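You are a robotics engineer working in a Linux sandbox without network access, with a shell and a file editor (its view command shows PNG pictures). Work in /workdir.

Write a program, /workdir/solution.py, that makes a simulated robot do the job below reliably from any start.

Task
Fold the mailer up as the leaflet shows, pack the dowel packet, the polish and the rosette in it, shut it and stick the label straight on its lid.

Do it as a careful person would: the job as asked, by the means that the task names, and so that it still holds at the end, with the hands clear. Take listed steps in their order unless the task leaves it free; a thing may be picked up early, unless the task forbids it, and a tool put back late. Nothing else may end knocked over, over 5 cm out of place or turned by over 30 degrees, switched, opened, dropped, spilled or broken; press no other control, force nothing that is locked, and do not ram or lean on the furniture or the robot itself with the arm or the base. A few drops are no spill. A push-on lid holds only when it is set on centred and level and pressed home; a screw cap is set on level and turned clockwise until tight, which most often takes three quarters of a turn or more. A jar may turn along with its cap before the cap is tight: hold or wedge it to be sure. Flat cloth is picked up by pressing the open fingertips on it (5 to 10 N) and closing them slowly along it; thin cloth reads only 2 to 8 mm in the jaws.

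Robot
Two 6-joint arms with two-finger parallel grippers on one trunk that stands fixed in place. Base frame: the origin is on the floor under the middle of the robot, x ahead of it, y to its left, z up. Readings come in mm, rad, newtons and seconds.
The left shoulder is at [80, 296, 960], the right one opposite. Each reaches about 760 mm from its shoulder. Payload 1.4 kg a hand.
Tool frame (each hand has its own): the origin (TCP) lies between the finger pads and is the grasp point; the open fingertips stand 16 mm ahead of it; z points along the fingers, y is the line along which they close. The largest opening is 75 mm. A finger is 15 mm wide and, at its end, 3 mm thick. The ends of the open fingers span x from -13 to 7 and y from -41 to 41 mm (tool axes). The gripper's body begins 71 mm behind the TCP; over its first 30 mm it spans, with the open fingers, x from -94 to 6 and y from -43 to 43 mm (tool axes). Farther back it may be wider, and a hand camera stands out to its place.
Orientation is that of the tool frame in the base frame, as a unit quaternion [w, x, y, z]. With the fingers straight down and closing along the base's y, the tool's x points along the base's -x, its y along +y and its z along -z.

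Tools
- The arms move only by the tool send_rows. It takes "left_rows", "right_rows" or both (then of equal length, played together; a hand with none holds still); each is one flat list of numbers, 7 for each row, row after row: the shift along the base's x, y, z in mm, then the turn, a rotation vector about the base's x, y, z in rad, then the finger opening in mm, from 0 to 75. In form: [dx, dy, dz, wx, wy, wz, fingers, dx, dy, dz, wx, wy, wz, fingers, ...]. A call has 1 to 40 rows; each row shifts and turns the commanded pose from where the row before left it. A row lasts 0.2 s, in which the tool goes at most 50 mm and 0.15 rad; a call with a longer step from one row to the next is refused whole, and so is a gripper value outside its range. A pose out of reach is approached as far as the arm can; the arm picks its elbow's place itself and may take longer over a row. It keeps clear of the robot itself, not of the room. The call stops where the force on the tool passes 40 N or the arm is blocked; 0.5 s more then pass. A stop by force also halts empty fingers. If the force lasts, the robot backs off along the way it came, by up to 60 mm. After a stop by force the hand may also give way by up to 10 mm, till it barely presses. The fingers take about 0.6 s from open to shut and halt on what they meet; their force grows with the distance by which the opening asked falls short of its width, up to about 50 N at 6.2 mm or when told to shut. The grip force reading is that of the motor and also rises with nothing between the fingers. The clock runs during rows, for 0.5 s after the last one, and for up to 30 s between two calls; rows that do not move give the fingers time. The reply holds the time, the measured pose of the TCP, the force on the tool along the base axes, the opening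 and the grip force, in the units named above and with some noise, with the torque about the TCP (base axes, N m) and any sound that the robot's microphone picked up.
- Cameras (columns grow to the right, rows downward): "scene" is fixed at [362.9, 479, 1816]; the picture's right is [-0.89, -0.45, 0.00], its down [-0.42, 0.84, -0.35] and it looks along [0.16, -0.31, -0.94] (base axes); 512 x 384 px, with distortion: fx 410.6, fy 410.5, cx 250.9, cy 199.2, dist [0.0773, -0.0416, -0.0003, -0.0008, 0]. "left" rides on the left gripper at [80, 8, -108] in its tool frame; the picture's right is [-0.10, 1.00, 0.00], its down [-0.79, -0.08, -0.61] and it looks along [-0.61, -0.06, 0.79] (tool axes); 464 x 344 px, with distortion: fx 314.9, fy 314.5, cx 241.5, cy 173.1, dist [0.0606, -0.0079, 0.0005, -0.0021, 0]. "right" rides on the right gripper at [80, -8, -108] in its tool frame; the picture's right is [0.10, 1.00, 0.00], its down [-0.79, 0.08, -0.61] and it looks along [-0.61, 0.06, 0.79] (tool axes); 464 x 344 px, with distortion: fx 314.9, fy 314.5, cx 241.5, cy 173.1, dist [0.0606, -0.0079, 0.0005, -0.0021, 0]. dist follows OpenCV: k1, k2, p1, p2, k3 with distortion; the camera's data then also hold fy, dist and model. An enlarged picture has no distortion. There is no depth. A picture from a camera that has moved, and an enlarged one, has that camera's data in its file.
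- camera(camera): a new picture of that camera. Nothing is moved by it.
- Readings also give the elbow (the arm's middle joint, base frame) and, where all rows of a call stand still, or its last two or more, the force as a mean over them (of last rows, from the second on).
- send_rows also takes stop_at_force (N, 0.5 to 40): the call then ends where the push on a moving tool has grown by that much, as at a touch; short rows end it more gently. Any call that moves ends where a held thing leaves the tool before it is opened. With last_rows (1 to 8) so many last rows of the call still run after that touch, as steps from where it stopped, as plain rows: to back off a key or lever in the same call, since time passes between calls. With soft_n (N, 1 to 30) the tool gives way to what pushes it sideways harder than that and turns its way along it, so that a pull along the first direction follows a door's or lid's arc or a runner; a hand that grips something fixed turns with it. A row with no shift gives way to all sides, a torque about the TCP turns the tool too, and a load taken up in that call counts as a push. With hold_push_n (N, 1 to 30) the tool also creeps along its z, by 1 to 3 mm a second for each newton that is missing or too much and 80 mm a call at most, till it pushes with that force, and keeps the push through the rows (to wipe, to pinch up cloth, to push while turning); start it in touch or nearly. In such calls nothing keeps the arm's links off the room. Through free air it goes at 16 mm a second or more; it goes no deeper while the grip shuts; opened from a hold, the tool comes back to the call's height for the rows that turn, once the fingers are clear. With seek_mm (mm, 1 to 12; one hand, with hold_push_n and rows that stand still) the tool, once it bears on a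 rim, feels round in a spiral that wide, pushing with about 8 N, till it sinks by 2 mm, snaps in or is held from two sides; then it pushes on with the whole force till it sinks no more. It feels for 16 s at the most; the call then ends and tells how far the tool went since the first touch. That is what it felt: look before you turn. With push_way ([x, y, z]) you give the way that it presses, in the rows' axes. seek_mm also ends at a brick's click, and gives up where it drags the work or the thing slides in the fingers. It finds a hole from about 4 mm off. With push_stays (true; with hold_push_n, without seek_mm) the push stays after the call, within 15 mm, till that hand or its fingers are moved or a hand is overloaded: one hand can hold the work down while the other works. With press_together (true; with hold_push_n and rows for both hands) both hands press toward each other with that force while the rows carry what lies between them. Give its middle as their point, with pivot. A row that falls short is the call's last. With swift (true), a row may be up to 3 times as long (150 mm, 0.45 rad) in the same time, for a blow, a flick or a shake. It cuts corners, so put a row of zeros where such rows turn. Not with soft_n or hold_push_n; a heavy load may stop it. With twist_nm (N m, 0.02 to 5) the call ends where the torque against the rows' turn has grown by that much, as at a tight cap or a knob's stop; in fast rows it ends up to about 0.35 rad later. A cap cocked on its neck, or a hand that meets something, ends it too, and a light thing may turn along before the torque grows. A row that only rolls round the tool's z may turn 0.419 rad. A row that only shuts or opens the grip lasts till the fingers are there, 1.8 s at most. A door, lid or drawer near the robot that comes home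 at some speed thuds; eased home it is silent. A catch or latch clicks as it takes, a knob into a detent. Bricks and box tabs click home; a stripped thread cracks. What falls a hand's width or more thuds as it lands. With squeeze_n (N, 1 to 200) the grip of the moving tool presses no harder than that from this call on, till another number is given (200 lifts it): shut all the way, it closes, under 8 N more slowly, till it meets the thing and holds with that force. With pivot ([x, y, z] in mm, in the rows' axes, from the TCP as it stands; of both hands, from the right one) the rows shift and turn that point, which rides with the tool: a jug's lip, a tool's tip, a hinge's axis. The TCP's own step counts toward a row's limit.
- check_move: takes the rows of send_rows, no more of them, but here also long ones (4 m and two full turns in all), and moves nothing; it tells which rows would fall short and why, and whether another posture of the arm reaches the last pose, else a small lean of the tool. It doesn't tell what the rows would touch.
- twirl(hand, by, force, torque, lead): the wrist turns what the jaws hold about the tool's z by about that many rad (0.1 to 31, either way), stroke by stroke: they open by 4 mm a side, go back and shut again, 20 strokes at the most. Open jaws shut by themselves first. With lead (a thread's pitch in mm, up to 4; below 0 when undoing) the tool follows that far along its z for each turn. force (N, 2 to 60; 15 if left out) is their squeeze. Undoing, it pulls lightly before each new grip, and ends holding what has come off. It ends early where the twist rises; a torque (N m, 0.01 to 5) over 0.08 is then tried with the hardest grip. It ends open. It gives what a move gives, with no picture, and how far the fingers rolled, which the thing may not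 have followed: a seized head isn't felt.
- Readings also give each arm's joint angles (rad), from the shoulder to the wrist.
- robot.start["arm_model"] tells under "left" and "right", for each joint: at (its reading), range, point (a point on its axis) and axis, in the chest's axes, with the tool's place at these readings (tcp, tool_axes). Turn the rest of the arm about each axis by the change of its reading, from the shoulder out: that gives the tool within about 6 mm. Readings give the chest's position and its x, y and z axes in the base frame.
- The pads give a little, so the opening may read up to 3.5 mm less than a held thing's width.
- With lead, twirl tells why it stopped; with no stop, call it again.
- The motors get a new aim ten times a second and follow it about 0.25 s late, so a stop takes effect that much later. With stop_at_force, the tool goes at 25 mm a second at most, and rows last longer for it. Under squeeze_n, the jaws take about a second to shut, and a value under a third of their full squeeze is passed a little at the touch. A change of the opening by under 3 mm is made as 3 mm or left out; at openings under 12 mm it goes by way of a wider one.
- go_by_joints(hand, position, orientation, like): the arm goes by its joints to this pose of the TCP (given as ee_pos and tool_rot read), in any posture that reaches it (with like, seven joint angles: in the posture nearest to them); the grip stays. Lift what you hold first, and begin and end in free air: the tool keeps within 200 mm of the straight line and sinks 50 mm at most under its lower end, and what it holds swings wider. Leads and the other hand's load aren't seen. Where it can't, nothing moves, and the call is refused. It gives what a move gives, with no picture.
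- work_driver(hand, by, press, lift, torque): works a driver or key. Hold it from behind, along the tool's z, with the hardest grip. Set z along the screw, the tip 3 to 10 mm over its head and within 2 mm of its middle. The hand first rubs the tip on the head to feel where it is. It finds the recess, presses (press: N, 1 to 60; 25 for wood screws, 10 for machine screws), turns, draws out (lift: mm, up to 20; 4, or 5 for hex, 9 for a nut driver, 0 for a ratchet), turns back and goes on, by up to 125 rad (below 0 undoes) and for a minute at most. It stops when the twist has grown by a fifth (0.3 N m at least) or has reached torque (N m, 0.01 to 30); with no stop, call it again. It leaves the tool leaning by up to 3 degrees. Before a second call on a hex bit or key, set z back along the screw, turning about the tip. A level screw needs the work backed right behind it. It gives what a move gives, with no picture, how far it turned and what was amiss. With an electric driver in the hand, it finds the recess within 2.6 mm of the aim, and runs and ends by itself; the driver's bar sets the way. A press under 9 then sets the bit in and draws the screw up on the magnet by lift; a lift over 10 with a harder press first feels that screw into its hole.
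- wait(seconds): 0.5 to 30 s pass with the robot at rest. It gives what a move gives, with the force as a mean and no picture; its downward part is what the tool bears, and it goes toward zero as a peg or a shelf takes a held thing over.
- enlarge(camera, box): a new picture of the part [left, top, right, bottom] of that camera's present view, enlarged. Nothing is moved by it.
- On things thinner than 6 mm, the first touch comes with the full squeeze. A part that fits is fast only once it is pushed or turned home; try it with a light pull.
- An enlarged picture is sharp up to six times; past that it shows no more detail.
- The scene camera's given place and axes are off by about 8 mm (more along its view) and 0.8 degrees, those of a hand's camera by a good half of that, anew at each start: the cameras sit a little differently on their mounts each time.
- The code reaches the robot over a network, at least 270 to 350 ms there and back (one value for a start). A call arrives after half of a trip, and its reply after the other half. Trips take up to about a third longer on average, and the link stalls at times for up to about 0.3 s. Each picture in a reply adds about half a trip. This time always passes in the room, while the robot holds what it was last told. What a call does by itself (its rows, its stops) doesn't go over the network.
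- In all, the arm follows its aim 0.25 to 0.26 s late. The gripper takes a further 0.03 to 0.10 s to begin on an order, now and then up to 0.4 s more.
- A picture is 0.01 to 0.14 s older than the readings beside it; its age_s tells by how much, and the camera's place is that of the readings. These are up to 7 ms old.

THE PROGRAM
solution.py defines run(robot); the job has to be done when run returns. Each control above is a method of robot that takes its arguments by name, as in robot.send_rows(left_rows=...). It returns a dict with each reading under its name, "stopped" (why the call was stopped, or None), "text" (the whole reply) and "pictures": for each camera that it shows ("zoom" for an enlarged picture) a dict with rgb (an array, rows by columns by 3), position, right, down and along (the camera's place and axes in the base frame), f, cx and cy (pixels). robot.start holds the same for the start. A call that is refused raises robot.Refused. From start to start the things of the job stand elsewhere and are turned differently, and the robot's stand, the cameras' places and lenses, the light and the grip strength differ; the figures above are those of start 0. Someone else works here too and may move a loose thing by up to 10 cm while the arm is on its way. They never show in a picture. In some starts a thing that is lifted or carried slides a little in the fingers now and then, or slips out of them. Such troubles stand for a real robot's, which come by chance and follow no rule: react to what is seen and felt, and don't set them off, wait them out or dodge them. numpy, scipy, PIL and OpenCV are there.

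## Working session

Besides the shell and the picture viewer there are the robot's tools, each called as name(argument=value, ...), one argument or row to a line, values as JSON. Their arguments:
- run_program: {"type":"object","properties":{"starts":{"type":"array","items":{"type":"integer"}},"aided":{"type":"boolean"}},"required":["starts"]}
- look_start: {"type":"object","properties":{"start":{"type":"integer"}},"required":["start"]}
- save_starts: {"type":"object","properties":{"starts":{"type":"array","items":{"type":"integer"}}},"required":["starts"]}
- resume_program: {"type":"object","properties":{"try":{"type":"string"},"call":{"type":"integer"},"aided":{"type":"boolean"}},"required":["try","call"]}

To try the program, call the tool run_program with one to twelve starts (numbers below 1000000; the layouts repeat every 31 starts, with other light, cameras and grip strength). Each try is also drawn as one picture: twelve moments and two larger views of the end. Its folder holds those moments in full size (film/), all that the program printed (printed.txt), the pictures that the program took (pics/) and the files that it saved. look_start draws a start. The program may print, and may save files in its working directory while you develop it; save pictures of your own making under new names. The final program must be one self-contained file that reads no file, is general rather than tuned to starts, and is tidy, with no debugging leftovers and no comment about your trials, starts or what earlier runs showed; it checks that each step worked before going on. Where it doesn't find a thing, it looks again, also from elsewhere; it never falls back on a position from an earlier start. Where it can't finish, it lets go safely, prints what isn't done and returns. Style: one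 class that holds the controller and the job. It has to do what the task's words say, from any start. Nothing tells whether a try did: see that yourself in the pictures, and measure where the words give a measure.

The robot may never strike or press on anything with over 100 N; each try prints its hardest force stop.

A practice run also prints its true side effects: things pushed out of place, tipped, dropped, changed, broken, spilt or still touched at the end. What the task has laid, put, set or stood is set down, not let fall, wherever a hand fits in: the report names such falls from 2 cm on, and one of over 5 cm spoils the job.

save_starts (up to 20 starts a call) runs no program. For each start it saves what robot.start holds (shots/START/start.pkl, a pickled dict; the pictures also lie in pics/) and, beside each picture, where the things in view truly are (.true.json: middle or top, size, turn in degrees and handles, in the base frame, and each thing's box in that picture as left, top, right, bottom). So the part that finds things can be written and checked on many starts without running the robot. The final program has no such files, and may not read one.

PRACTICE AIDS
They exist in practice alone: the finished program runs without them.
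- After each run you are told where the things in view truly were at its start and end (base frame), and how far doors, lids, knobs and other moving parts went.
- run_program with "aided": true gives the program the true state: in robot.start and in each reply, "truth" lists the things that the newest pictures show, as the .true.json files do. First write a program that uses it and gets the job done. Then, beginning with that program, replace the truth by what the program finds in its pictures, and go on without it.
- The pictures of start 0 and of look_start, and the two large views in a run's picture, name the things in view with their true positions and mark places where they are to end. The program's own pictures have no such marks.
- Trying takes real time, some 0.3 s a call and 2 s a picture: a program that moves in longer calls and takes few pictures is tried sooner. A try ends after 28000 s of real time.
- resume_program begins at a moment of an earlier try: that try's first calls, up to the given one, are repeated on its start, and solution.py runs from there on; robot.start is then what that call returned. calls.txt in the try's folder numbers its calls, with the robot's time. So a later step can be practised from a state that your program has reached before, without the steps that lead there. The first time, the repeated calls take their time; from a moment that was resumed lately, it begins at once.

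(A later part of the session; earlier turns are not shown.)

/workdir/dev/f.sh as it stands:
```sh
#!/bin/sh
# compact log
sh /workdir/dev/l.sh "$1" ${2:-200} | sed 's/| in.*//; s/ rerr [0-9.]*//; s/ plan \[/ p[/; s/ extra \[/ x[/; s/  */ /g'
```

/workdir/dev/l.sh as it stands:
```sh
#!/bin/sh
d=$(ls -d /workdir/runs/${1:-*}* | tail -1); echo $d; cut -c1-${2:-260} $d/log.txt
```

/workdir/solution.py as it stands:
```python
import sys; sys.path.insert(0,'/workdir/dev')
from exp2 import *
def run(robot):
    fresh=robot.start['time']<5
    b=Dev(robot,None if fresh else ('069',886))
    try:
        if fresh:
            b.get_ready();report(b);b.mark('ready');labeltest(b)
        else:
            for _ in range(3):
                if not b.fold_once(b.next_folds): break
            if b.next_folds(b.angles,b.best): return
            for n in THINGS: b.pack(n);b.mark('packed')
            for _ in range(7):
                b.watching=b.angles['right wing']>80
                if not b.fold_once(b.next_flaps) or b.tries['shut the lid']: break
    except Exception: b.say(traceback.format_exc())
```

View /workdir/pics/a.png

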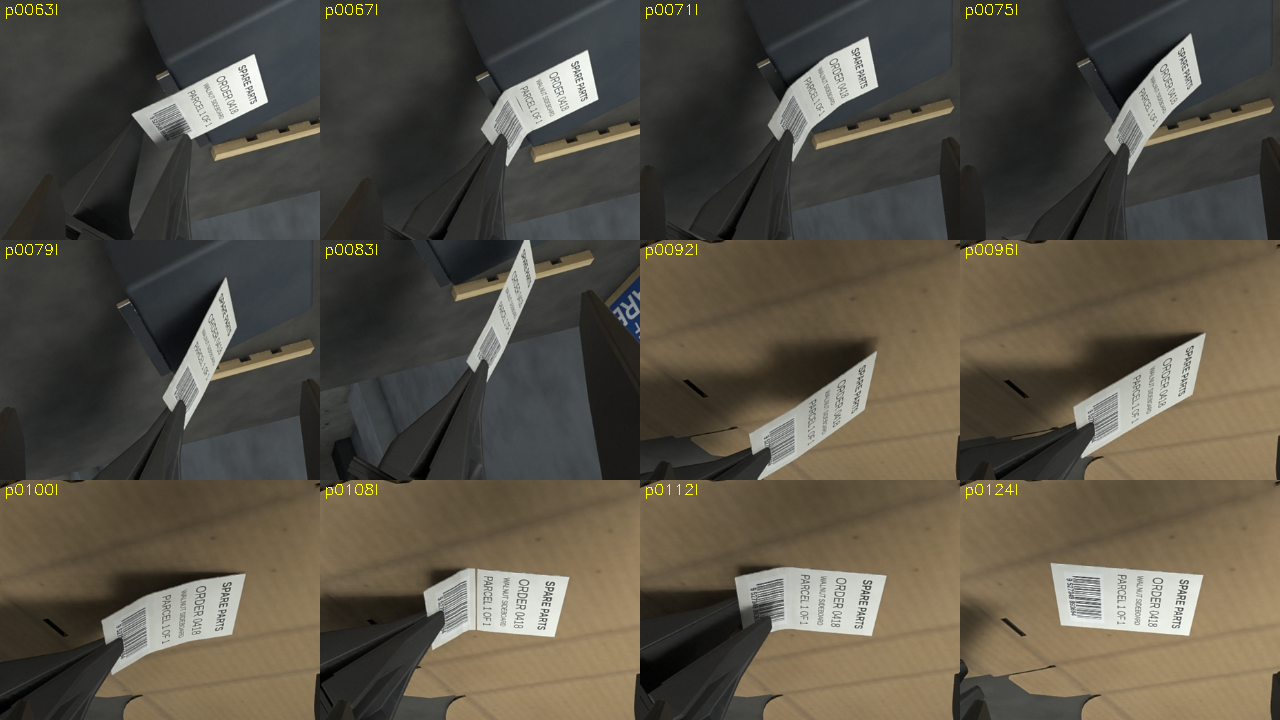

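View /workdir/pics/b.png

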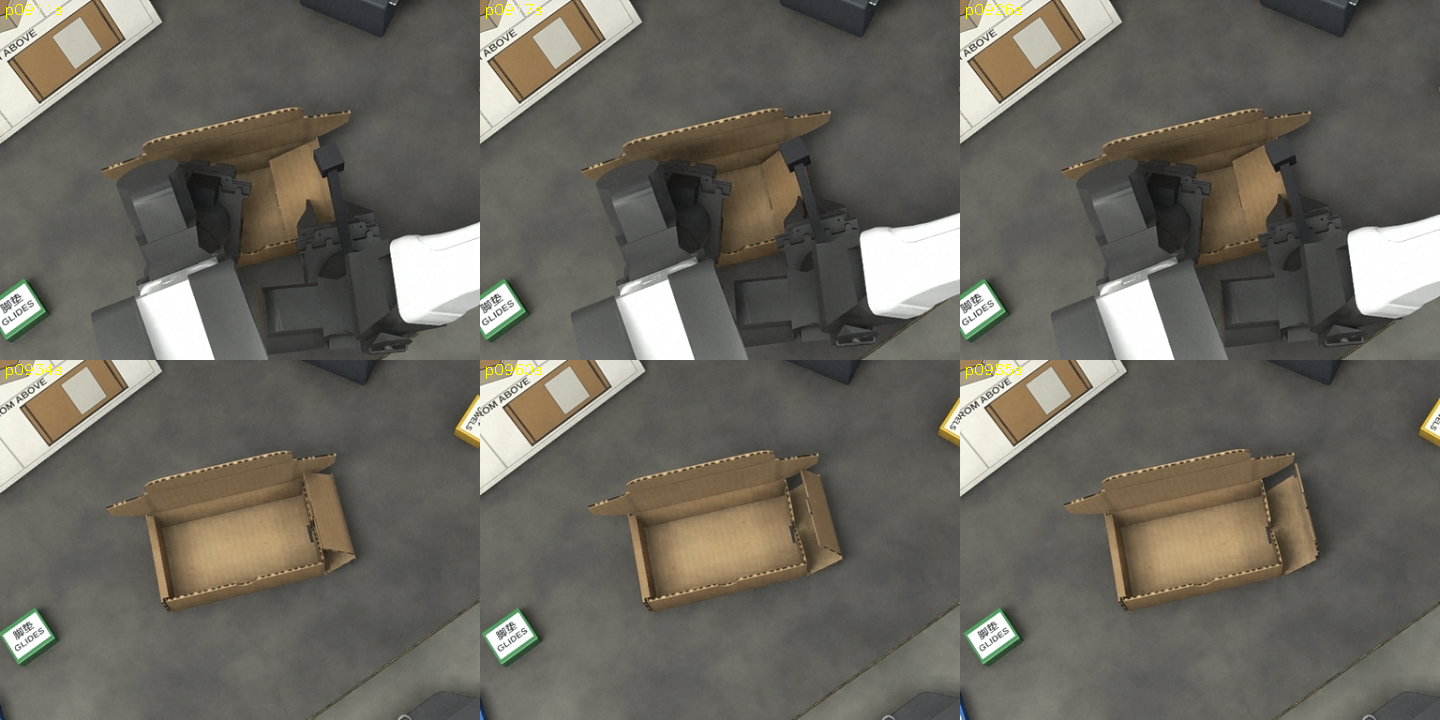

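```bash
cd /workdir/dev; sh f.sh 069 | awk -F'[][]' '$2>=636' | grep -v "^\[.*match\|MARK" | cut -c1-190 | head -150
```

```text
[637] refine left [1.5, 1.3, 1.6] 48.0 51
[639] hold l tipM [-177.9, -11.0, 3.5] err [-3.5, -4.8, -2.6] F [-0.8, -2.2, 21.0] g 61.4
[642] refine right [1.7, -1.6, -0.5] 97.0 143
[646] [67] p[0. 0.1 0. ] x[0. 0. 0.] r tipM [-73.7, -70.2, 34.0] err [1.3, 0.9, -1.7] F [2.7, 0.2, 0.4] g 0.0
[647] [74] p[0. 0.4 0.1] x[ 0. -0.3 0.3] r tipM [-74.8, -66.2, 36.8] err [0.2, 0.3, -1.1] F [-0.0, -0.9, -1.3] g 0.0
[648] [83] p[0. 1. 0.1] x[ 0.1 -0.4 0.6] r tipM [-74.3, -60.1, 38.1] err [0.7, 0.3, -1.8] F [0.0, -0.8, -1.3] g 0.0
[649] [93] p[ 0. 1.6 -0.1] x[ 0.2 -0.6 0.9] r tipM [-74.2, -53.3, 40.3] err [0.8, 0.2, -0.5] F [0.5, -2.3, -1.6] g 0.0
[650] [93] p[ 0. 1.6 -0.1] x[ 0.2 -0.6 1. ] r tipM [-74.5, -53.0, 41.9] err [0.5, 0.4, 1.2] F [-0.3, -0.4, -1.2] g 0.0
[651] peek rfe=94 fw=92 lfe=92 bw=88 lwt=0 liw=0 lbe=88 lw=0 l=11 
[657] seen [387.5, 58.7, -99.6] fw=83 bw=88 l=14 lfe=95 rfe=96 lbe=91 rbe=95 | true (([392.0, 60.0, 743.0], -99.0), ([388.0, 61.0, 742.0], -99.0)) 0.9
[657] fold lift the left outer wall 3.3
[657] plan left (3.0, -27, 24, -1) 3.3 [60.6, 7.7, 3.9] [-0.1, 0.3, -0.9] [0.2, -0.9, -0.4] 0.0 21.6
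[660] refine right [2.0, 1.2, 0.9] 95.5 139
[662] hold r tipM [62.9, -1.2, -4.7] err [2.3, -8.9, -8.6] F [-1.3, -0.2, 21.8] g 0.0
[664] refine left [0.3, -1.1, -0.8] 99.2 149
[667] touch l tipM [-171.8, -31.7, 4.2] err [0.3, -4.8, -1.8] F [1.1, -0.8, 8.1] g 69.4
[668] loaded l tipM [-167.1, -32.4, 3.9] err [0.0, -5.4, -0.4] F [-5.6, -0.4, 9.0] g 69.8
[669] up l tipM [-126.6, -36.2, 66.7] err [15.1, -9.2, -7.5] F [-0.9, 0.8, -1.4] g 69.4
[670] peek rfe=94 fw=83 lfe=92 rbe=93 bw=88 low=0 lwt=0 lw=0 
[678] seen [387.5, 58.6, -99.6] fw=83 bw=88 l=14 lfe=92 rfe=97 lbe=91 rbe=95 | true fw=83 lfe=92 low=0 lwt=0 liw=-1 lbe=88 lw=0 l=11 (([392.0, 60.0, 743.0], -99.0), ([388.0, 61.0, 741.0], -9
[678] fold lift the left outer wall 3.3
[678] plan left (3.0, -27, 24, -1) 3.3 [60.6, 7.7, 3.9] [-0.1, 0.3, -0.9] [0.2, -0.9, -0.4] 0.0 21.6
[682] refine right [1.6, 0.5, 0.9] 90.1 135
[684] hold r tipM [63.5, 1.0, -4.0] err [2.9, -6.7, -7.9] F [-1.5, -0.2, 21.4] g 0.0
[686] refine left [0.4, -1.2, -1.3] 103.2 150
[689] touch l tipM [-173.5, -32.9, 3.9] err [-1.4, -5.9, -2.1] F [0.6, -0.2, 8.0] g 69.4
[690] loaded l tipM [-168.8, -33.2, 3.3] err [-1.7, -6.2, -0.6] F [-6.2, -2.0, 9.3] g 70.1
[691] up l tipM [-136.0, -33.9, 66.6] err [5.6, -6.9, -7.2] F [-2.5, -0.7, -1.7] g 69.8
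[692] peek rfe=94 fw=83 rwt=0 lfe=92 rbe=93 bw=88 low=14 lwt=33 liw=14 
[700] seen [387.2, 58.0, -99.4] fw=83 bw=88 l=13 lfe=93 rfe=97 lbe=90 rbe=96 low=5 | true fw=83 lfe=92 low=0 lwt=12 liw=0 lbe=88 lw=0 l=11 t=1 (([392.0, 60.0, 743.0], -99.0), ([388.0, 60.0, 
[700] fold crease the left outer wall -4.2
[700] plan left (5.5, -24, 45, 35, -1) -4.2 [15.6, -1.3, 6.7] [-0.5, 0.2, -0.8] [0.2, -0.9, -0.3] 0.0 15.0
[704] refine right [4.2, 0.8, 1.0] 78.5 138
[706] hold r tipM [17.4, -10.3, -0.3] err [1.8, -9.1, -7.0] F [-0.6, 0.6, 14.8] g 0.0
[708] refine left [-1.4, -2.9, -1.2] 86.4 124
[710] [0, 0, 5] p[0. 0. 0.] x[0. 0. 0.] l tipM [-198.2, -23.8, 2.8] err [-7.8, 0.2, -2.6] F [-3.1, -0.2, -0.1] g 0.0
[711] [3, 3, 13] p[0.1 0. 0.4] x[ 1.7 0.8 -0.2] l tipM [-195.2, -22.3, 10.6] err [-5.0, 1.7, -2.4] F [-4.3, 0.2, -0.9] g 0.0
[712] [5, 7, 24] p[0.5 0. 0.6] x[2.3 0.7 0.2] l tipM [-179.6, -20.9, 41.7] err [2.9, 3.1, 2.5] F [-1.8, 1.1, -1.4] g 0.0
[713] [5, 7, 35] p[0.6 0. 0.5] x[ 1.3 -0.2 0.4] l tipM [-168.3, -24.5, 58.7] err [2.9, -0.5, 0.5] F [-2.7, 1.4, -1.6] g 0.0
[714] [5, 7, 47] p[0.7 0. 0.4] x[ 0.7 -0.5 0.6] l tipM [-153.0, -25.2, 74.4] err [2.6, -1.2, -0.1] F [-2.5, 2.8, -1.6] g 0.0
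[715] [5, 7, 60] p[0.7 0. 0.2] x[ 0.2 -0.6 0.8] l tipM [-135.8, -24.6, 87.2] err [1.8, -0.6, 0.5] F [-1.8, 0.5, -0.4] g 0.0
[716] [5, 7, 74] p[0.8 0. 0.1] x[-0.1 -0.6 0.7] l tipM [-130.1, -25.4, 90.0] err [-13.6, -1.4, -4.7] F [-4.7, -1.3, -1.0] g 0.0
[717] [5, 6, 88] p[ 0.8 0. -0.1] x[2.4 0.2 0.3] l tipM [-124.8, -24.8, 88.5] err [-30.5, -0.8, -5.7] F [-10.8, -2.2, -1.0] g 0.0
[725] seen [388.2, 54.3, -99.1] fw=83 bw=87 l=12 lfe=94 rfe=97 lbe=90 rbe=95 low=27 lwt=16 liw=-1 | true fw=83 lfe=92 low=27 lwt=15 liw=1 lbe=88 lw=1 l=11 t=1 (([393.0, 56.0, 743.0], -98.0),
[725] fold crease the left outer wall 0.5
[725] plan left (4.5, -12, 45, 35, -1) 0.5 [15.6, -1.3, 6.7] [-0.5, 0.2, -0.8] [0.2, -0.9, -0.3] 0.0 15.0
[729] refine right [3.7, 0.4, 0.8] 106.5 146
[731] hold r tipM [18.6, -7.6, 0.2] err [3.0, -6.3, -6.6] F [-0.5, -0.4, 14.8] g 0.0
[733] refine left [-1.3, -2.6, -0.8] 72.4 111
[735] [0, 16, 27] p[0. 0. 0.] x[0. 0. 0.] l tipM [-176.3, -14.0, 47.9] err [0.4, -2.0, -1.7] F [-0.7, 0.6, -1.4] g 0.0
[736] [1, 19, 34] p[0.2 0. 0.1] x[-0. 0.2 0.2] l tipM [-168.0, -11.7, 62.2] err [-1.6, 0.3, -0.7] F [-1.8, 0.6, -1.5] g 0.0
[737] [2, 22, 44] p[0.4 0. 0.2] x[0.3 0.2 0.3] l tipM [-153.2, -11.5, 75.2] err [-0.7, 0.5, -0.6] F [-1.6, 1.6, -1.3] g 0.0
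[738] [4, 26, 54] p[0.7 0. 0.1] x[0.3 0.1 0.5] l tipM [-134.3, -12.3, 86.5] err [0.5, -0.3, 0.4] F [-1.3, 0.8, -1.7] g 0.0
[739] [5, 27, 65] p[ 0.8 0. -0.1] x[0.3 0.2 0.4] l tipM [-116.3, -11.1, 93.8] err [0.7, 0.9, 1.3] F [-0.5, 1.1, -0.2] g 0.0
[740] [5, 27, 76] p[ 0.7 0. -0.2] x[0.2 0.2 0.2] l tipM [-98.8, -12.1, 95.6] err [-0.2, -0.1, 0.4] F [-0.9, 0.1, -0.3] g 0.0
[741] [5, 26, 88] p[ 0.7 0. -0.4] x[ 0.3 0.3 -0.1] l tipM [-80.8, -11.4, 93.7] err [0.4, 0.6, 1.9] F [-0.8, -2.0, 0.3] g 0.0
[742] [92, 20, 6] p[ 1.3 0. -0.7] x[ 0.4 0.7 -0.8] l tipM [-77.9, -11.6, 92.8] err [-0.3, 0.4, -0.6] F [-2.2, -1.9, 0.6] g 0.0
[743] [92, 38, 8] p[ 1.3 0. -1.5] x[ 0.4 0.4 -0.4] l tipM [-66.6, -13.6, 85.6] err [-2.5, -1.6, -2.4] F [-2.0, -1.6, 1.2] g 0.0
[744] [92, 56, 10] p[ 0.7 0. -1.9] x[ 0.6 0.4 -0.1] l tipM [-59.4, -13.1, 75.3] err [-3.2, -1.1, -0.7] F [-2.1, -0.3, 2.0] g 0.0
[745] [92, 70, 10] p[ 0.3 0. -2. ] x[ 1.2 0.8 -0.5] l tipM [-56.3, -12.8, 66.4] err [1.7, -0.8, 0.3] F [0.0, -0.7, 4.0] g 0.0
[746] [80, 83, 10] p[ 0.3 0. -2.5] x[ 1. 0.9 -0.7] l tipM [-66.1, -12.8, 65.5] err [6.7, -0.8, 1.2] F [1.8, 1.1, 2.1] g 0.0
[747] [66, 93, 10] p[ 0.5 0. -2.5] x[ 0. 0.9 -0.5] l tipM [-87.3, -13.3, 59.8] err [0.6, -1.3, -2.4] F [1.0, -0.8, 2.5] g 0.0
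[748] [50, 102, 10] p[ 0.8 0. -2.4] x[-0.3 0.5 0.4] l tipM [-99.5, -12.7, 57.6] err [2.6, -0.7, 0.2] F [0.2, 0.6, 2.0] g 0.0
[749] [34, 110, 10] p[ 1.1 0. -2.2] x[-0.7 0.5 0.5] l tipM [-112.3, -12.4, 50.7] err [2.1, -0.4, 0.8] F [0.5, -0.2, 2.5] g 0.0
[750] [17, 120, 10] p[ 1.6 0. -2.5] x[-0.9 0.7 0.2] l tipM [-125.4, -11.1, 39.2] err [-1.7, 0.9, 0.8] F [0.3, -0.2, 2.9] g 0.0
[751] [2, 134, 10] p[ 1.7 0. -2.5] x[-0.6 0.8 -0.2] l tipM [-124.2, -10.7, 26.7] err [2.1, 1.3, 1.6] F [-0.4, 0.6, 2.5] g 0.0
[752] [2, 134, 10] p[ 1.7 0. -2.5] x[-0.9 0.8 -0.4] l tipM [-122.0, -11.8, 26.0] err [4.3, 0.2, 0.8] F [-0.3, -0.1, 2.1] g 0.0
[754] peek rfe=94 fw=83 lfe=92 rbe=93 bw=86 low=19 lwt=76 liw=1 lw=1 
[761] seen [388.7, 54.5, -99.1] fw=83 bw=86 l=13 lfe=94 rfe=97 lbe=91 rbe=95 low=19 lwt=73 liw=7 | true fw=83 lfe=92 bw=86 low=19 lwt=76 liw=1 lbe=88 lw=1 l=11 t=1 (([393.0, 56.0, 743.0], -9
[761] fold lift the right outer wall None
[761] best 239.1 4 40
[761] target [463.7, 129.5, 245.9] ('right', 6, array([ 463.67954699, 129.4798529 , -114.14851022]))
[765] refine right [3.3, 0.4, 0.3] 93.1 140
[767] taken r tipM [29.5, -50.7, 36.4] err [-0.5, 0.9, 0.5] F [1.7, -1.8, 0.7] g 2.5
[768] slid r tipM [30.3, -52.9, 37.3] err [0.3, -1.3, 1.3] F [2.4, -0.8, 0.8] g 2.5
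[769] slid r tipM [30.3, -51.8, 37.7] err [0.3, -0.2, 1.7] F [2.7, -0.6, -0.6] g 2.5
[774] seen [462.8, 129.7, -113.8] fw=83 bw=79 l=11 lfe=95 rfe=98 lbe=91 rbe=95 low=20 lwt=72 liw=7 | true (([467.0, 132.0, 743.0], -113.0), ([463.0, 134.0, 741.0], -113.0)) 0.9
[774] fold lift the right outer wall 11.5
[774] plan right (0.0, 27, 0, -1) 11.5 [-19.3, -18.4, 5.9] [-0.1, 0.4, -0.9] [-1.0, -0.1, 0.0] 62.0 17.1
[776] refine left [0.1, -2.3, -1.3] 131.0 180
[779] hold l tipM [-20.8, -26.6, 1.4] err [-1.5, -8.3, -4.6] F [1.0, -0.5, 21.5] g 62.0
[781] refine right [0.8, 1.6, 0.1] 74.0 108
[787] touch r tipM [176.5, -30.1, 1.0] err [4.3, -3.1, -2.2] F [-0.8, -0.6, 7.9] g 69.4
[788] loaded r tipM [165.3, -29.3, 3.3] err [-1.8, -2.3, 2.2] F [8.1, -0.2, 3.9] g 70.1
[789] up r tipM [123.7, -33.2, 69.3] err [-18.0, -6.2, -1.7] F [1.4, -0.6, -0.4] g 69.8
[790] peek rfe=94 fw=83 row=0 rwt=6 riw=-1 lfe=92 rbe=93 bw=78 lbe=88 
[797] seen [463.1, 130.5, -113.9] fw=83 bw=80 l=11 lfe=95 rfe=96 lbe=91 rbe=95 low=20 row=3 lwt=72 liw=7 | true rfe=94 fw=83 row=0 rwt=6 riw=-1 rbe=93 bw=78 l=10 t=1 (([467.0, 133.0, 743.0],
[797] fold lift the right outer wall 11.5
[797] plan right (0.0, 27, 0, -1) 11.5 [-19.3, -18.4, 5.9] [-0.1, 0.4, -0.9] [-1.0, -0.1, 0.0] 62.0 17.1
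[800] refine left [0.6, -3.3, -1.2] 130.5 187
[802] hold l tipM [-20.8, -26.6, 1.2] err [-1.5, -8.2, -4.7] F [1.2, -0.1, 19.9] g 62.0
[804] refine right [0.3, 0.0, -0.2] 74.9 105
[808] touch r tipM [174.2, -31.9, 0.5] err [2.1, -4.9, -2.6] F [-0.9, -0.5, 7.4] g 69.4
[809] loaded r tipM [164.8, -27.8, 3.0] err [-2.4, -0.8, 2.4] F [8.7, -0.4, 3.8] g 70.1
[810] up r tipM [131.5, -29.2, 67.4] err [-10.1, -2.2, -3.1] F [3.5, 0.2, -0.3] g 69.8
[811] peek rfe=94 fw=83 row=16 rwt=36 riw=13 lfe=92 rbe=93 bw=78 lbe=88 
[818] seen [463.2, 131.2, -113.9] fw=83 bw=79 l=11 lfe=95 rfe=96 lbe=91 rbe=94 low=21 row=9 lwt=72 liw=6 | true rfe=94 row=1 rwt=14 riw=0 rbe=93 bw=78 l=10 t=1 (([467.0, 133.0, 743.0], -113.
[818] fold crease the right outer wall 9.4
[818] plan right (2.5, 0, 45, -25, 1) 9.4 [-42.3, -8.3, 6.6] [0.1, 0.5, -0.9] [-1.0, 0.1, 0.0] 36.0 15.0
[821] refine left [-0.2, -3.4, -1.3] 129.3 191
[823] hold l tipM [-45.9, -15.4, 2.9] err [-3.5, -7.1, -3.7] F [0.5, -0.7, 18.8] g 36.0
[825] refine right [0.3, -0.5, 2.1] 69.7 125
[827] [0, 0, 9] p[-0. 0. 0.] x[0. 0. 0.] r tipM [195.4, -0.7, 2.4] err [4.6, -0.7, -2.2] F [4.8, 0.3, 3.9] g 0.0
[828] [2, 3, 16] p[-0.1 0. 0.3] x[-1.3 0.3 -0.9] r tipM [190.8, -1.1, 14.8] err [2.0, -1.1, -4.5] F [1.3, 0.8, -1.2] g 0.0
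[829] [5, 6, 26] p[-0.4 0. 0.6] x[-0.5 -0. 0.4] r tipM [178.6, -0.8, 42.1] err [-1.7, -0.8, -1.6] F [-0.1, 0.2, -2.1] g 0.0
[830] [5, 6, 37] p[-0.6 0. 0.5] x[ 0.9 -0.3 1.8] r tipM [169.6, -0.7, 58.2] err [1.5, -0.7, -3.7] F [0.9, 0.2, -3.7] g 0.0
[831] [5, 6, 49] p[-0.7 0. 0.4] x[ 1.5 -0.6 2.5] r tipM [151.9, 0.1, 76.2] err [-1.2, 0.1, -0.4] F [1.5, -0.1, -1.8] g 0.0
[832] [5, 6, 62] p[-0.8 0. 0.2] x[ 1.7 -0.6 2.4] r tipM [135.4, 1.9, 88.7] err [-0.1, 1.8, 0.9] F [2.7, -0.4, 0.3] g 0.0
[833] [5, 6, 75] p[-0.8 0. 0. ] x[ 1.6 -0.8 2.3] r tipM [114.9, 0.9, 98.6] err [-0.2, 0.9, 3.6] F [1.8, -0.3, -0.1] g 0.0
[834] [5, 6, 88] p[-0.8 0. -0.1] x[ 0.9 -0.6 1.2] r tipM [94.9, -0.3, 96.1] err [1.0, -0.3, 1.9] F [2.5, 0.0, 1.2] g 0.0
[835] [92, 20, 6] p[-1.3 0. -0.7] x[ 0.5 -0.4 0.6] r tipM [76.9, -1.8, 92.7] err [-0.1, -1.8, -0.3] F [3.5, -1.0, 1.3] g 0.0
[836] [92, 38, 8] p[-1.3 0. -1.5] x[ 0.5 -0.2 0.6] r tipM [67.4, -1.5, 85.9] err [4.0, -1.5, -1.4] F [4.6, -0.5, 1.0] g 0.0
[837] [92, 56, 10] p[-0.7 0. -1.9] x[0. 0. 0.3] r tipM [58.8, -1.7, 72.6] err [3.0, -1.7, -2.5] F [4.1, -0.4, 2.7] g 0.0
[838] [92, 70, 10] p[-0.3 0. -2. ] x[-0.2 0.2 0.5] r tipM [57.1, -1.9, 67.5] err [-0.7, -1.9, 2.4] F [-0.2, -1.5, 3.1] g 0.0
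[839] [80, 83, 10] p[-0.3 0. -2.5] x[-0.4 0.5 -0.1] r tipM [64.3, -0.9, 62.2] err [-8.4, -0.9, -1.1] F [-2.8, -0.0, 2.0] g 0.0
[840] [66, 93, 10] p[-0.5 0. -2.5] x[1. 0.3 1.2] r tipM [81.0, -0.6, 64.4] err [-6.7, -0.6, 3.3] F [-2.4, -0.6, 2.3] g 0.0
[841] [50, 102, 10] p[-0.8 0. -2.4] x[1.6 0.4 1.2] r tipM [94.5, -0.6, 61.8] err [-7.3, -0.5, 5.4] F [-2.8, -1.3, 3.3] g 0.0
[842] [34, 110, 10] p[-1.1 0. -2.2] x[2. 0.6 0.7] r tipM [106.1, -0.6, 56.6] err [-7.8, -0.6, 7.6] F [-1.8, -0.7, 5.0] g 0.0
[843] [17, 120, 10] p[-1.6 0. -2.5] x[ 2.1 1. -0.6] r tipM [106.6, -1.5, 53.9] err [-16.4, -1.5, 16.2] F [2.0, -5.3, 15.1] g 0.0
[845] peek rfe=94 fw=82 row=30 rwt=58 riw=4 lfe=92 rbe=74 bw=81 low=19 lbe=88 
[851] seen [463.2, 130.9, -113.8] fw=83 bw=82 l=13 lfe=95 rfe=96 lbe=91 rbe=78 low=22 row=31 lwt=72 rwt=61 liw=4 riw=3 | true rfe=94 fw=82 row=30 rwt=58 riw=4 rbe=74 bw=81 l=10 t=1 (([467.0,
[851] fold roll the left outer wall -0.6
[851] plan left (3.5, -12, 45, 25, -1) -0.6 [26.5, 11.0, 8.0] [-0.3, 0.6, -0.7] [-0.9, -0.4, 0.0] 36.0 15.0
[855] refine right [-0.2, -2.2, -0.9] 111.2 208
[859] hold r tipM [28.1, 8.0, -0.4] err [1.6, -3.1, -8.4] F [-0.3, 1.3, 15.9] g 36.0
[861] refine left [0.5, 1.8, -1.3] 88.0 164
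[863] [19] p[-0. -0. -0.1] x[0. 0. 0.] l tipM [-110.5, -14.1, 31.8] err [0.6, -2.1, -4.1] F [-1.7, 2.5, -0.6] g 71.9
[864] [37] p[0.2 0. 0.3] x[-0.2 0. 0.7] l tipM [-104.3, -13.0, 50.0] err [0.3, -1.0, -0.7] F [-2.1, 1.3, -0.1] g 71.9
[865] [54] p[0.7 0. 0.5] x[-0.2 0.2 0.7] l tipM [-94.5, -12.0, 58.5] err [0.2, -0.0, -2.2] F [-2.6, 2.9, -0.8] g 72.2
[866] [71] p[1.3 0. 0.5] x[-0.3 -0. 1.2] l tipM [-82.0, -12.3, 63.4] err [0.2, -0.3, -1.6] F [-2.4, 0.7, -1.3] g 72.2
[867] [88] p[1.9 0. 0.1] x[-0.4 -0.1 1.5] l tipM [-68.9, -12.0, 64.5] err [-0.6, -0.0, -1.4] F [-3.1, 1.3, -1.2] g 72.2
[868] [89, 72, 4] p[1.5 0. 0. ] x[-0.4 -0.2 1.7] l tipM [-74.1, -10.3, 67.1] err [0.0, 1.7, -0.1] F [-1.9, 1.4, -2.1] g 52.4
[869] [89, 74, 17] p[ 1.5 0. -0.4] x[-0.5 -0.5 1.9] l tipM [-72.2, -9.7, 55.9] err [0.2, 2.3, 7.3] F [-3.2, 0.2, 1.4] g 52.1
[870] [89, 75, 30] p[ 1.3 0. -0.9] x[-0.3 -0.1 0.3] l tipM [-71.8, -9.6, 43.7] err [0.1, 2.4, 3.8] F [-2.5, 1.1, 2.3] g 52.1
[871] [89, 77, 43] p[ 0.9 0. -1.2] x[-0.3 -0. -0.5] l tipM [-72.4, -8.8, 35.6] err [0.6, 3.2, 4.2] F [-2.2, 1.3, 3.6] g 48.4
[872] [89, 78, 57] p[ 0.3 0. -1.3] x[-0.3 0. -1.3] l tipM [-75.1, -10.0, 25.2] err [0.5, 2.0, 1.4] F [-1.4, 1.8, 1.7] g 42.5
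[873] [89, 80, 70] p[-0.4 0. -1.1] x[-0.4 -0.1 -1.4] l tipM [-79.4, -12.1, 16.0] err [0.1, -0.1, -1.5] F [-0.3, 2.0, 1.4] g 33.5
[874] [89, 80, 70] p[-0.4 0. -1.1] x[-0.5 -0.3 -1. ] l tipM [-81.6, -14.0, 14.0] err [-2.0, -2.0, -3.5] F [1.1, 0.6, 1.1] g 33.5
[876] pinched l tipM [-88.3, -16.8, 16.2] err [2.6, -4.8, -14.7] F [1.7, 2.1, -7.2] g 9.0
[877] peek rfe=94 fw=82 row=30 lfe=89 rbe=74 bw=82 low=89 lwt=70 liw=109 lbe=89 
[878] TEXT heard: click
[879] eased l tipM [-88.8, -18.0, 12.2] err [-0.3, -0.4, -1.6] F [-0.2, 0.4, 0.8] g 15.5
[880] peek rfe=94 fw=86 row=30 lfe=89 rbe=77 bw=86 low=89 lwt=86 liw=92 lbe=89 
[886] seen [453.3, 131.0, -110.6] fw=87 bw=90 l=9 lfe=95 rfe=95 lbe=84 rbe=79 low=99 row=28 lwt=83 rwt=64 liw=101 riw=3 | true (([456.0, 133.0, 743.0], -110.0), ([452.0, 134.0, 741.0], -110.
[886] fold roll the right outer wall -8.8
[886] plan right (7.5, -24, 35, -35, -1) -8.8 [-23.6, 12.6, 8.0] [0.3, 0.7, -0.7] [-0.9, 0.4, -0.0] 0.0 15.0
[888] refine left [-0.1, -1.5, -2.5] 125.2 198
[890] hold l tipM [-27.5, 5.3, 2.2] err [-3.8, -7.3, -5.9] F [0.7, -1.5, 17.7] g 0.0
[893] refine right [0.9, 0.5, -0.9] 75.3 130
[895] [25] p[ 0. -0. -0.1] x[0. 0. 0.] r tipM [105.9, -25.0, 34.1] err [-0.2, -1.0, -0.6] F [2.3, 0.8, 0.6] g 71.9
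```

```bash
cd /workdir/dev; cat dry.py off.py f.sh r.sh ed.py build.sh
```

```text
"""kinematic dry run"""
from off import *
class Dry(MailerJob):
    def __init__(s,b,quiet=True):
        s.__dict__.update(b.__dict__);s.__dict__.pop('note',0);s.quiet=quiet;s.rows=0;s.legs=0;s.w={h:0. for h in SIDES};s.lines=[]
    def note(s,*a):
        if not s.quiet: print('   ',*map(fmt,a),flush=True)
    say=note
    def mark(s,a=''):s.marked=a
    def st(s,*a):pass
    def watch(s):pass
    def peek(s,*a):pass
    def joints(s,h): return s.aim[h] if h in s.aim else super().joints(h)
    def links(s,h): return s.joints(h)
    def width(s,h): return 13.4 if 16<s.grip[h]<19 else max(s.grip[h],2.)
    def play(s,plans,**k):
        for h,p in plans.items(): s.grip[h]=p[-1][1];s.command[h]=p[-1][0]
        s.rows+=max(map(len,plans.values()))+5
        return dict(stopped=None,text='')
    def learn_friction(s,*a):pass
    def look(s,*a):pass
    def zoom(s,*a):pass
    def refine(s,*a):pass
    def locate(s,*a):pass
    def holding(s,*a):return True
    def check(s,*a):
        s.park(*SIDES);s.angles={**s.angles,**(a[0] if a else {})}
    def slide(s,*a): s.legs+=1;super().slide(*a)
    def carry_out(s,plan,action):
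        s.lines.append(f"{plan['hand'][0]} {plan['score']:.0f}");super().carry_out(plan,action)
def whole(b,steps=99,stage="next_folds"):
    t=time.time()
    try:
        for _ in range(steps):
            legs=b.legs;n=len(b.lines)
            if not b.fold_once(getattr(b,stage)): break
            if len(b.lines)>n: print(f'  {short(b.marked)}:{b.lines[-1]}',end='',flush=True)
            else: print(f' @{b.legs-legs}{b.place.round().astype(int).tolist()}',end='',flush=True)
            if b.tries['slide']>3: raise Failure('slides')
    except Failure as e: print(' FAIL',e,traceback.format_exc() if not b.quiet else [f.name for f in traceback.extract_tb(e.__traceback__)][1:],end='')
    print(f'  | {b.rows*.2:.0f}s cpu {time.time()-t:.0f}')
if __name__=='__main__':
    for a in sys.argv[1:]:
        print(a,end=' ')
        if ':' in a: r,n=a.split(':');whole(Dry(loadstate(r,int(n)),quiet=False))
        else: whole(Dry(world(int(a))))
from wrap import *
class Fake:
    class Refused(Exception): pass
    def __init__(s,i): s.start=pickle.load(open(f'/workdir/shots/{i}/start.pkl','rb'))
    def camera(s,camera): return dict(pictures={camera:dict(s.start['pictures'][camera])})
    def enlarge(s,camera,box):
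        p=dict(s.start['pictures'][camera]);p['rgb']=p['rgb'];return dict(pictures={'zoom':p})
def fake(i):
    b=MailerJob(Fake(i));T=json.load(open(glob.glob(f'/workdir/shots/{i}/pics/*scene*.true.json')[0]))
    return b,{t['name']:t for t in (T if isinstance(T,list) else T['things'])}
def sheet(ims,n,name='a'):
    ims=list(ims)
    while len(ims)%n: ims.append(ims[0]*0)
    cv2.imwrite(f'/workdir/pics/{name}.png',np.vstack([np.hstack(ims[i:i+n]) for i in range(0,len(ims),n)]))
LAY=pickle.load(open('/workdir/dev/layouts.pkl','rb'))
def world(i):
    b,T=fake(i);L=LAY[i];b.place=L['place'].copy();b.edge=L['edge'];b.end=L['end'];c=L['clutter'];b.clutter=c[(c[:,0]>b.edge+360)|((c[:,1]>380)&(c[:,2]<770)&(c[:,0]>b.edge+120))]
    b.note=lambda *a:print('   ',*map(fmt,a))
    if 'label' in T: b.note_label((vec(*T['label']['centre']),T['label']['yaw']-90))
    else: b.note_label((vec(T['label feeder']['centre'][0]-43,T['label feeder']['centre'][1],815),180))
    b.things={n:dict(middle=vec(*T[n]['centre']),yaw=T[n]['yaw'],points=block(T[n]['centre'],THINGS[n],T[n]['yaw'])) for n in THINGS if n in T}
    b.map_room();return b
def diag(b,w,place,room=None,top=3):
    M,o=box_frame(place)
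    for hand in SIDES:
        q,sl=b.solve(hand,o+w['tip']@M.T,M@w['R']);balls=b.balls(hand,q,w['opening'])
        G=np.stack([b.gaps(balls[:,i],c,place,touch=TOUCH) for i,c in enumerate(w['cards'])],1)
        sp=np.minimum(G.min((1,2)),80*sl.min(1)-2.6)
        for i in np.argsort(-sp)[:top]:
            s_,k=np.unravel_index(G[i].argmin(),G[i].shape);lo,hi=b.chain[hand]['range'].T;j=sl[i].argmin()
            print(hand,i,w.get('settings',[0]*999)[i],'gap',G[i].min().round(1),'stop',s_,'ball',k,HAND[k].tolist() if k<len(HAND) else ARM[k-len(HAND)],'at',((balls[i,s_,k]-o)@M).round(),'slack',sl[i].min().round(2),'stop',j,'joint',np.minimum(q[i,j]-lo,hi-q[i,j]).argmin())
        if w['holds']: print('  holds for',OTHER[hand],len(b.rate(OTHER[hand],w['holds'],place)[0]),'of',len(w['holds']['tip']))
def diag2(b,work,place,top=4):
    holds=work['holds'];M,origin=box_frame(place)
    for hand in SIDES:
        k,spare,balls=b.rate(hand,work,place)
        if not len(k): continue
        j,free,others=b.rate(OTHER[hand],holds,place)
        if not len(j): continue
        for i in np.argsort(-(np.minimum(spare,15)-work['cost'][k]))[:top]:
            path,radii=balls[i].reshape(-1,3),np.tile(RADII,len(balls[i]))
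            D=(cdist(others[:,0].reshape(-1,3),path)-radii).reshape(len(j),len(RADII),-1)-RADII[None,:,None]
            ap=D.min((1,2));n=ap.argmax();a,c=np.unravel_index(D[n].argmin(),D[n].shape)
            press=needed_press(holds['tip'][j,0],work['tip'][k[i]],work['force'][k[i]])
            print(hand,work['settings'][k[i]],'apart',ap[n].round(1),'holder ball',a,'worker stop,ball',divmod(c,len(RADII)),'press',press[n].round(1),press.min().round(1),holds['tip'][j[n],0].round(),holds['R'][j[n],0][:,2].round(2))
#!/bin/sh
# compact log
sh /workdir/dev/l.sh "$1" ${2:-200} | sed 's/| in.*//; s/ rerr [0-9.]*//; s/ plan \[/ p[/; s/ extra \[/ x[/; s/  */ /g'
#!/bin/sh
cd /workdir/dev; PYTHONPATH=$PYTHONPATH:/workdir/dev exec python3 "$@"
import re
def sub(f,a,b,n=1):
    p='/workdir/dev/src/'+f if not f.startswith('/') else f;s=open(p).read()
    assert s.count(a)>=1,('missing',f,a[:60])
    assert n==0 or s.count(a)==n,('count',s.count(a),a[:60])
    open(p,'w').write(s.replace(a,b))
def fn(f,name,new):
    """replace a whole method/function (with decorators) by new text"""
    p='/workdir/dev/src/'+f;s=open(p).read()
    m=re.search(r'^( *)(@staticmethod\n *)?def '+name+r'\(',s,re.M);assert m,name
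    ind=m.group(1);rest=s[m.end():]
    e=re.search(r'\n+(?='+(ind+r'(def |@|# -)' if ind else r'\S')+')',rest)
    end=m.end()+(e.start() if e else len(rest.rstrip('\n')))
    if not new.strip(): s=s[:m.start()].rstrip('\n')+s[end:]
    else: s=s[:m.start()]+new.strip('\n')+s[end:]
    open(p,'w').write(s)
def add(f,new):
    p='/workdir/dev/src/'+f;s=open(p).read() if __import__('os').path.exists(p) else ''
    open(p,'w').write(s.rstrip('\n')+('\n\n' if s else '\n')+new.strip('\n')+'\n')
#!/bin/sh
cat /workdir/dev/src/*.py > /workdir/dev/job.py
```

```bash
cd /workdir; grep -l "notch\|spread" runs/*/solution.py | tr '\n' ' '; echo; cat dev/exp.py | head -80; grep -h "taken\|slid" runs/04*/log.txt runs/03[6-9]*/log.txt | head -40
```

```text
runs/033_start20/solution.py runs/034_start20/solution.py runs/040_start20/solution.py runs/044_start20/solution.py runs/047_start20/solution.py 
from wrap import *
def load(b,h):
    J=b.true_pose(h,b.joints(h))[2][:3];t=STIFFNESS*(b.command[h]-b.joints(h)-b.way[h]*FRICTION);w=1/(STIFFNESS*FRICTION)
    return np.linalg.lstsq(J.T*w[:,None],t*w,rcond=None)[0]@box_frame(b.place)[0]
def slide_to(b,target):
    target=vec(*target)
    for _ in range(4):
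        places,costs,first_leg=b.routes()
        off=np.c_[places[:,:2]-target[:2],3*wrap(places[:,2]-target[2])]
        leg=first_leg(np.linalg.norm(off,axis=1).argmin());b.note('leg',leg and (leg[0],leg[1]['tip'].round(),len(leg[2]),leg[2][-1].round()))
        if leg is None: break
        b.slide(*leg);b.check()
        if np.linalg.norm(np.r_[b.place[:2]-target[:2],3*wrap(b.place[2]-target[2])])<20: break
    b.mark('slid')
def nudge(b,name,top,reach=42,across=None):
    panel=PANELS[name];angles=b.angles;rest=angles[name]
    def script(across,tilt,lean,flip):
        way=[];point=(panel['hinge']+across*panel['axis']+reach*panel['out'])*[1,1,0]
        R=pusher(-panel['out'],tilt,lean,flip)
        for a in np.linspace(rest-5,top,5):
            tip,normal=touching({**angles,name:a},name,point,R,0);way.append(stop(tip,R,0,{name:a},.5*normal))
        out=way[0]['tip']+10*panel['out']
        return [stop(out-45*R[:,2],R),stop(out,R)]+way
    ch=[(abs(lean)/10,across,tilt,lean,flip) for across,tilt,lean,flip in product((-70,-40,0,40,70),(15,30,45),(-50,-35,-15,0,15,35,50),(1,-1))]
    return b.lay_out(angles,script,ch,b.base_area()+b.side_areas(angles))
def nudge(b,name,top):
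    angles=b.angles;rest=angles[name]
    def script(side,tilt,lean,flip):
        s=SIDES[side];way=[];point=vec(s*108,165,0)
        R=pusher(-Y,tilt,-s*lean,flip)
        for a in np.linspace(rest-3,top,6):
            tip,normal=touching({**angles,name:a},side+' wing',point,R,0);way.append(stop(tip,R,0,{name:a},.2*normal))
        out=way[0]['tip']+10*Y
        return [stop(out-45*R[:,2],R),stop(out,R)]+way
    ch=[(abs(lean-50)/10,side,tilt,lean,flip) for side,tilt,lean,flip in product(SIDES,(-10,5,15,30),(30,45,60,75),(1,-1))]
    return b.lay_out(angles,script,ch,b.base_area()+b.side_areas(angles))
def do(b,work,action,aim={},name=''):
    plan=b.choose(work,b.place);b.carry_out(plan,action);b.angles={**b.angles,**aim};b.check([dict(aim)]);b.mark(name)
    raise Failure("the mailer could not be slid to where the hands reach it")
job.Failure: the mailer could not be slid to where the hands reach it
[384] taken l tipM [0.3, -95.0, 27.9] err [0.3, -0.1, 0.2] rerr 0.1 F [2.8, 0.1, -0.9] g 10.8
[385] slid l tipM [1.5, -94.8, 27.8] err [1.5, 0.0, 0.1] rerr 0.4 F [3.4, -3.6, 0.7] g 10.8
[386] slid l tipM [1.1, -96.9, 27.8] err [1.1, -2.1, 0.1] rerr 0.6 F [0.6, -2.3, 0.9] g 10.8
[64] slid l tipM [-0.9, -102.3, 3.1] err [-0.9, 1.7, 2.4] rerr 0.7 F [-1.1, 1.4, 0.0] g 17.7
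[59] slid r tipM [-13.6, -96.7, 0.5] err [-13.6, 7.3, -0.7] rerr 2.5 F [-6.1, 1.4, 4.7] g 17.7
```

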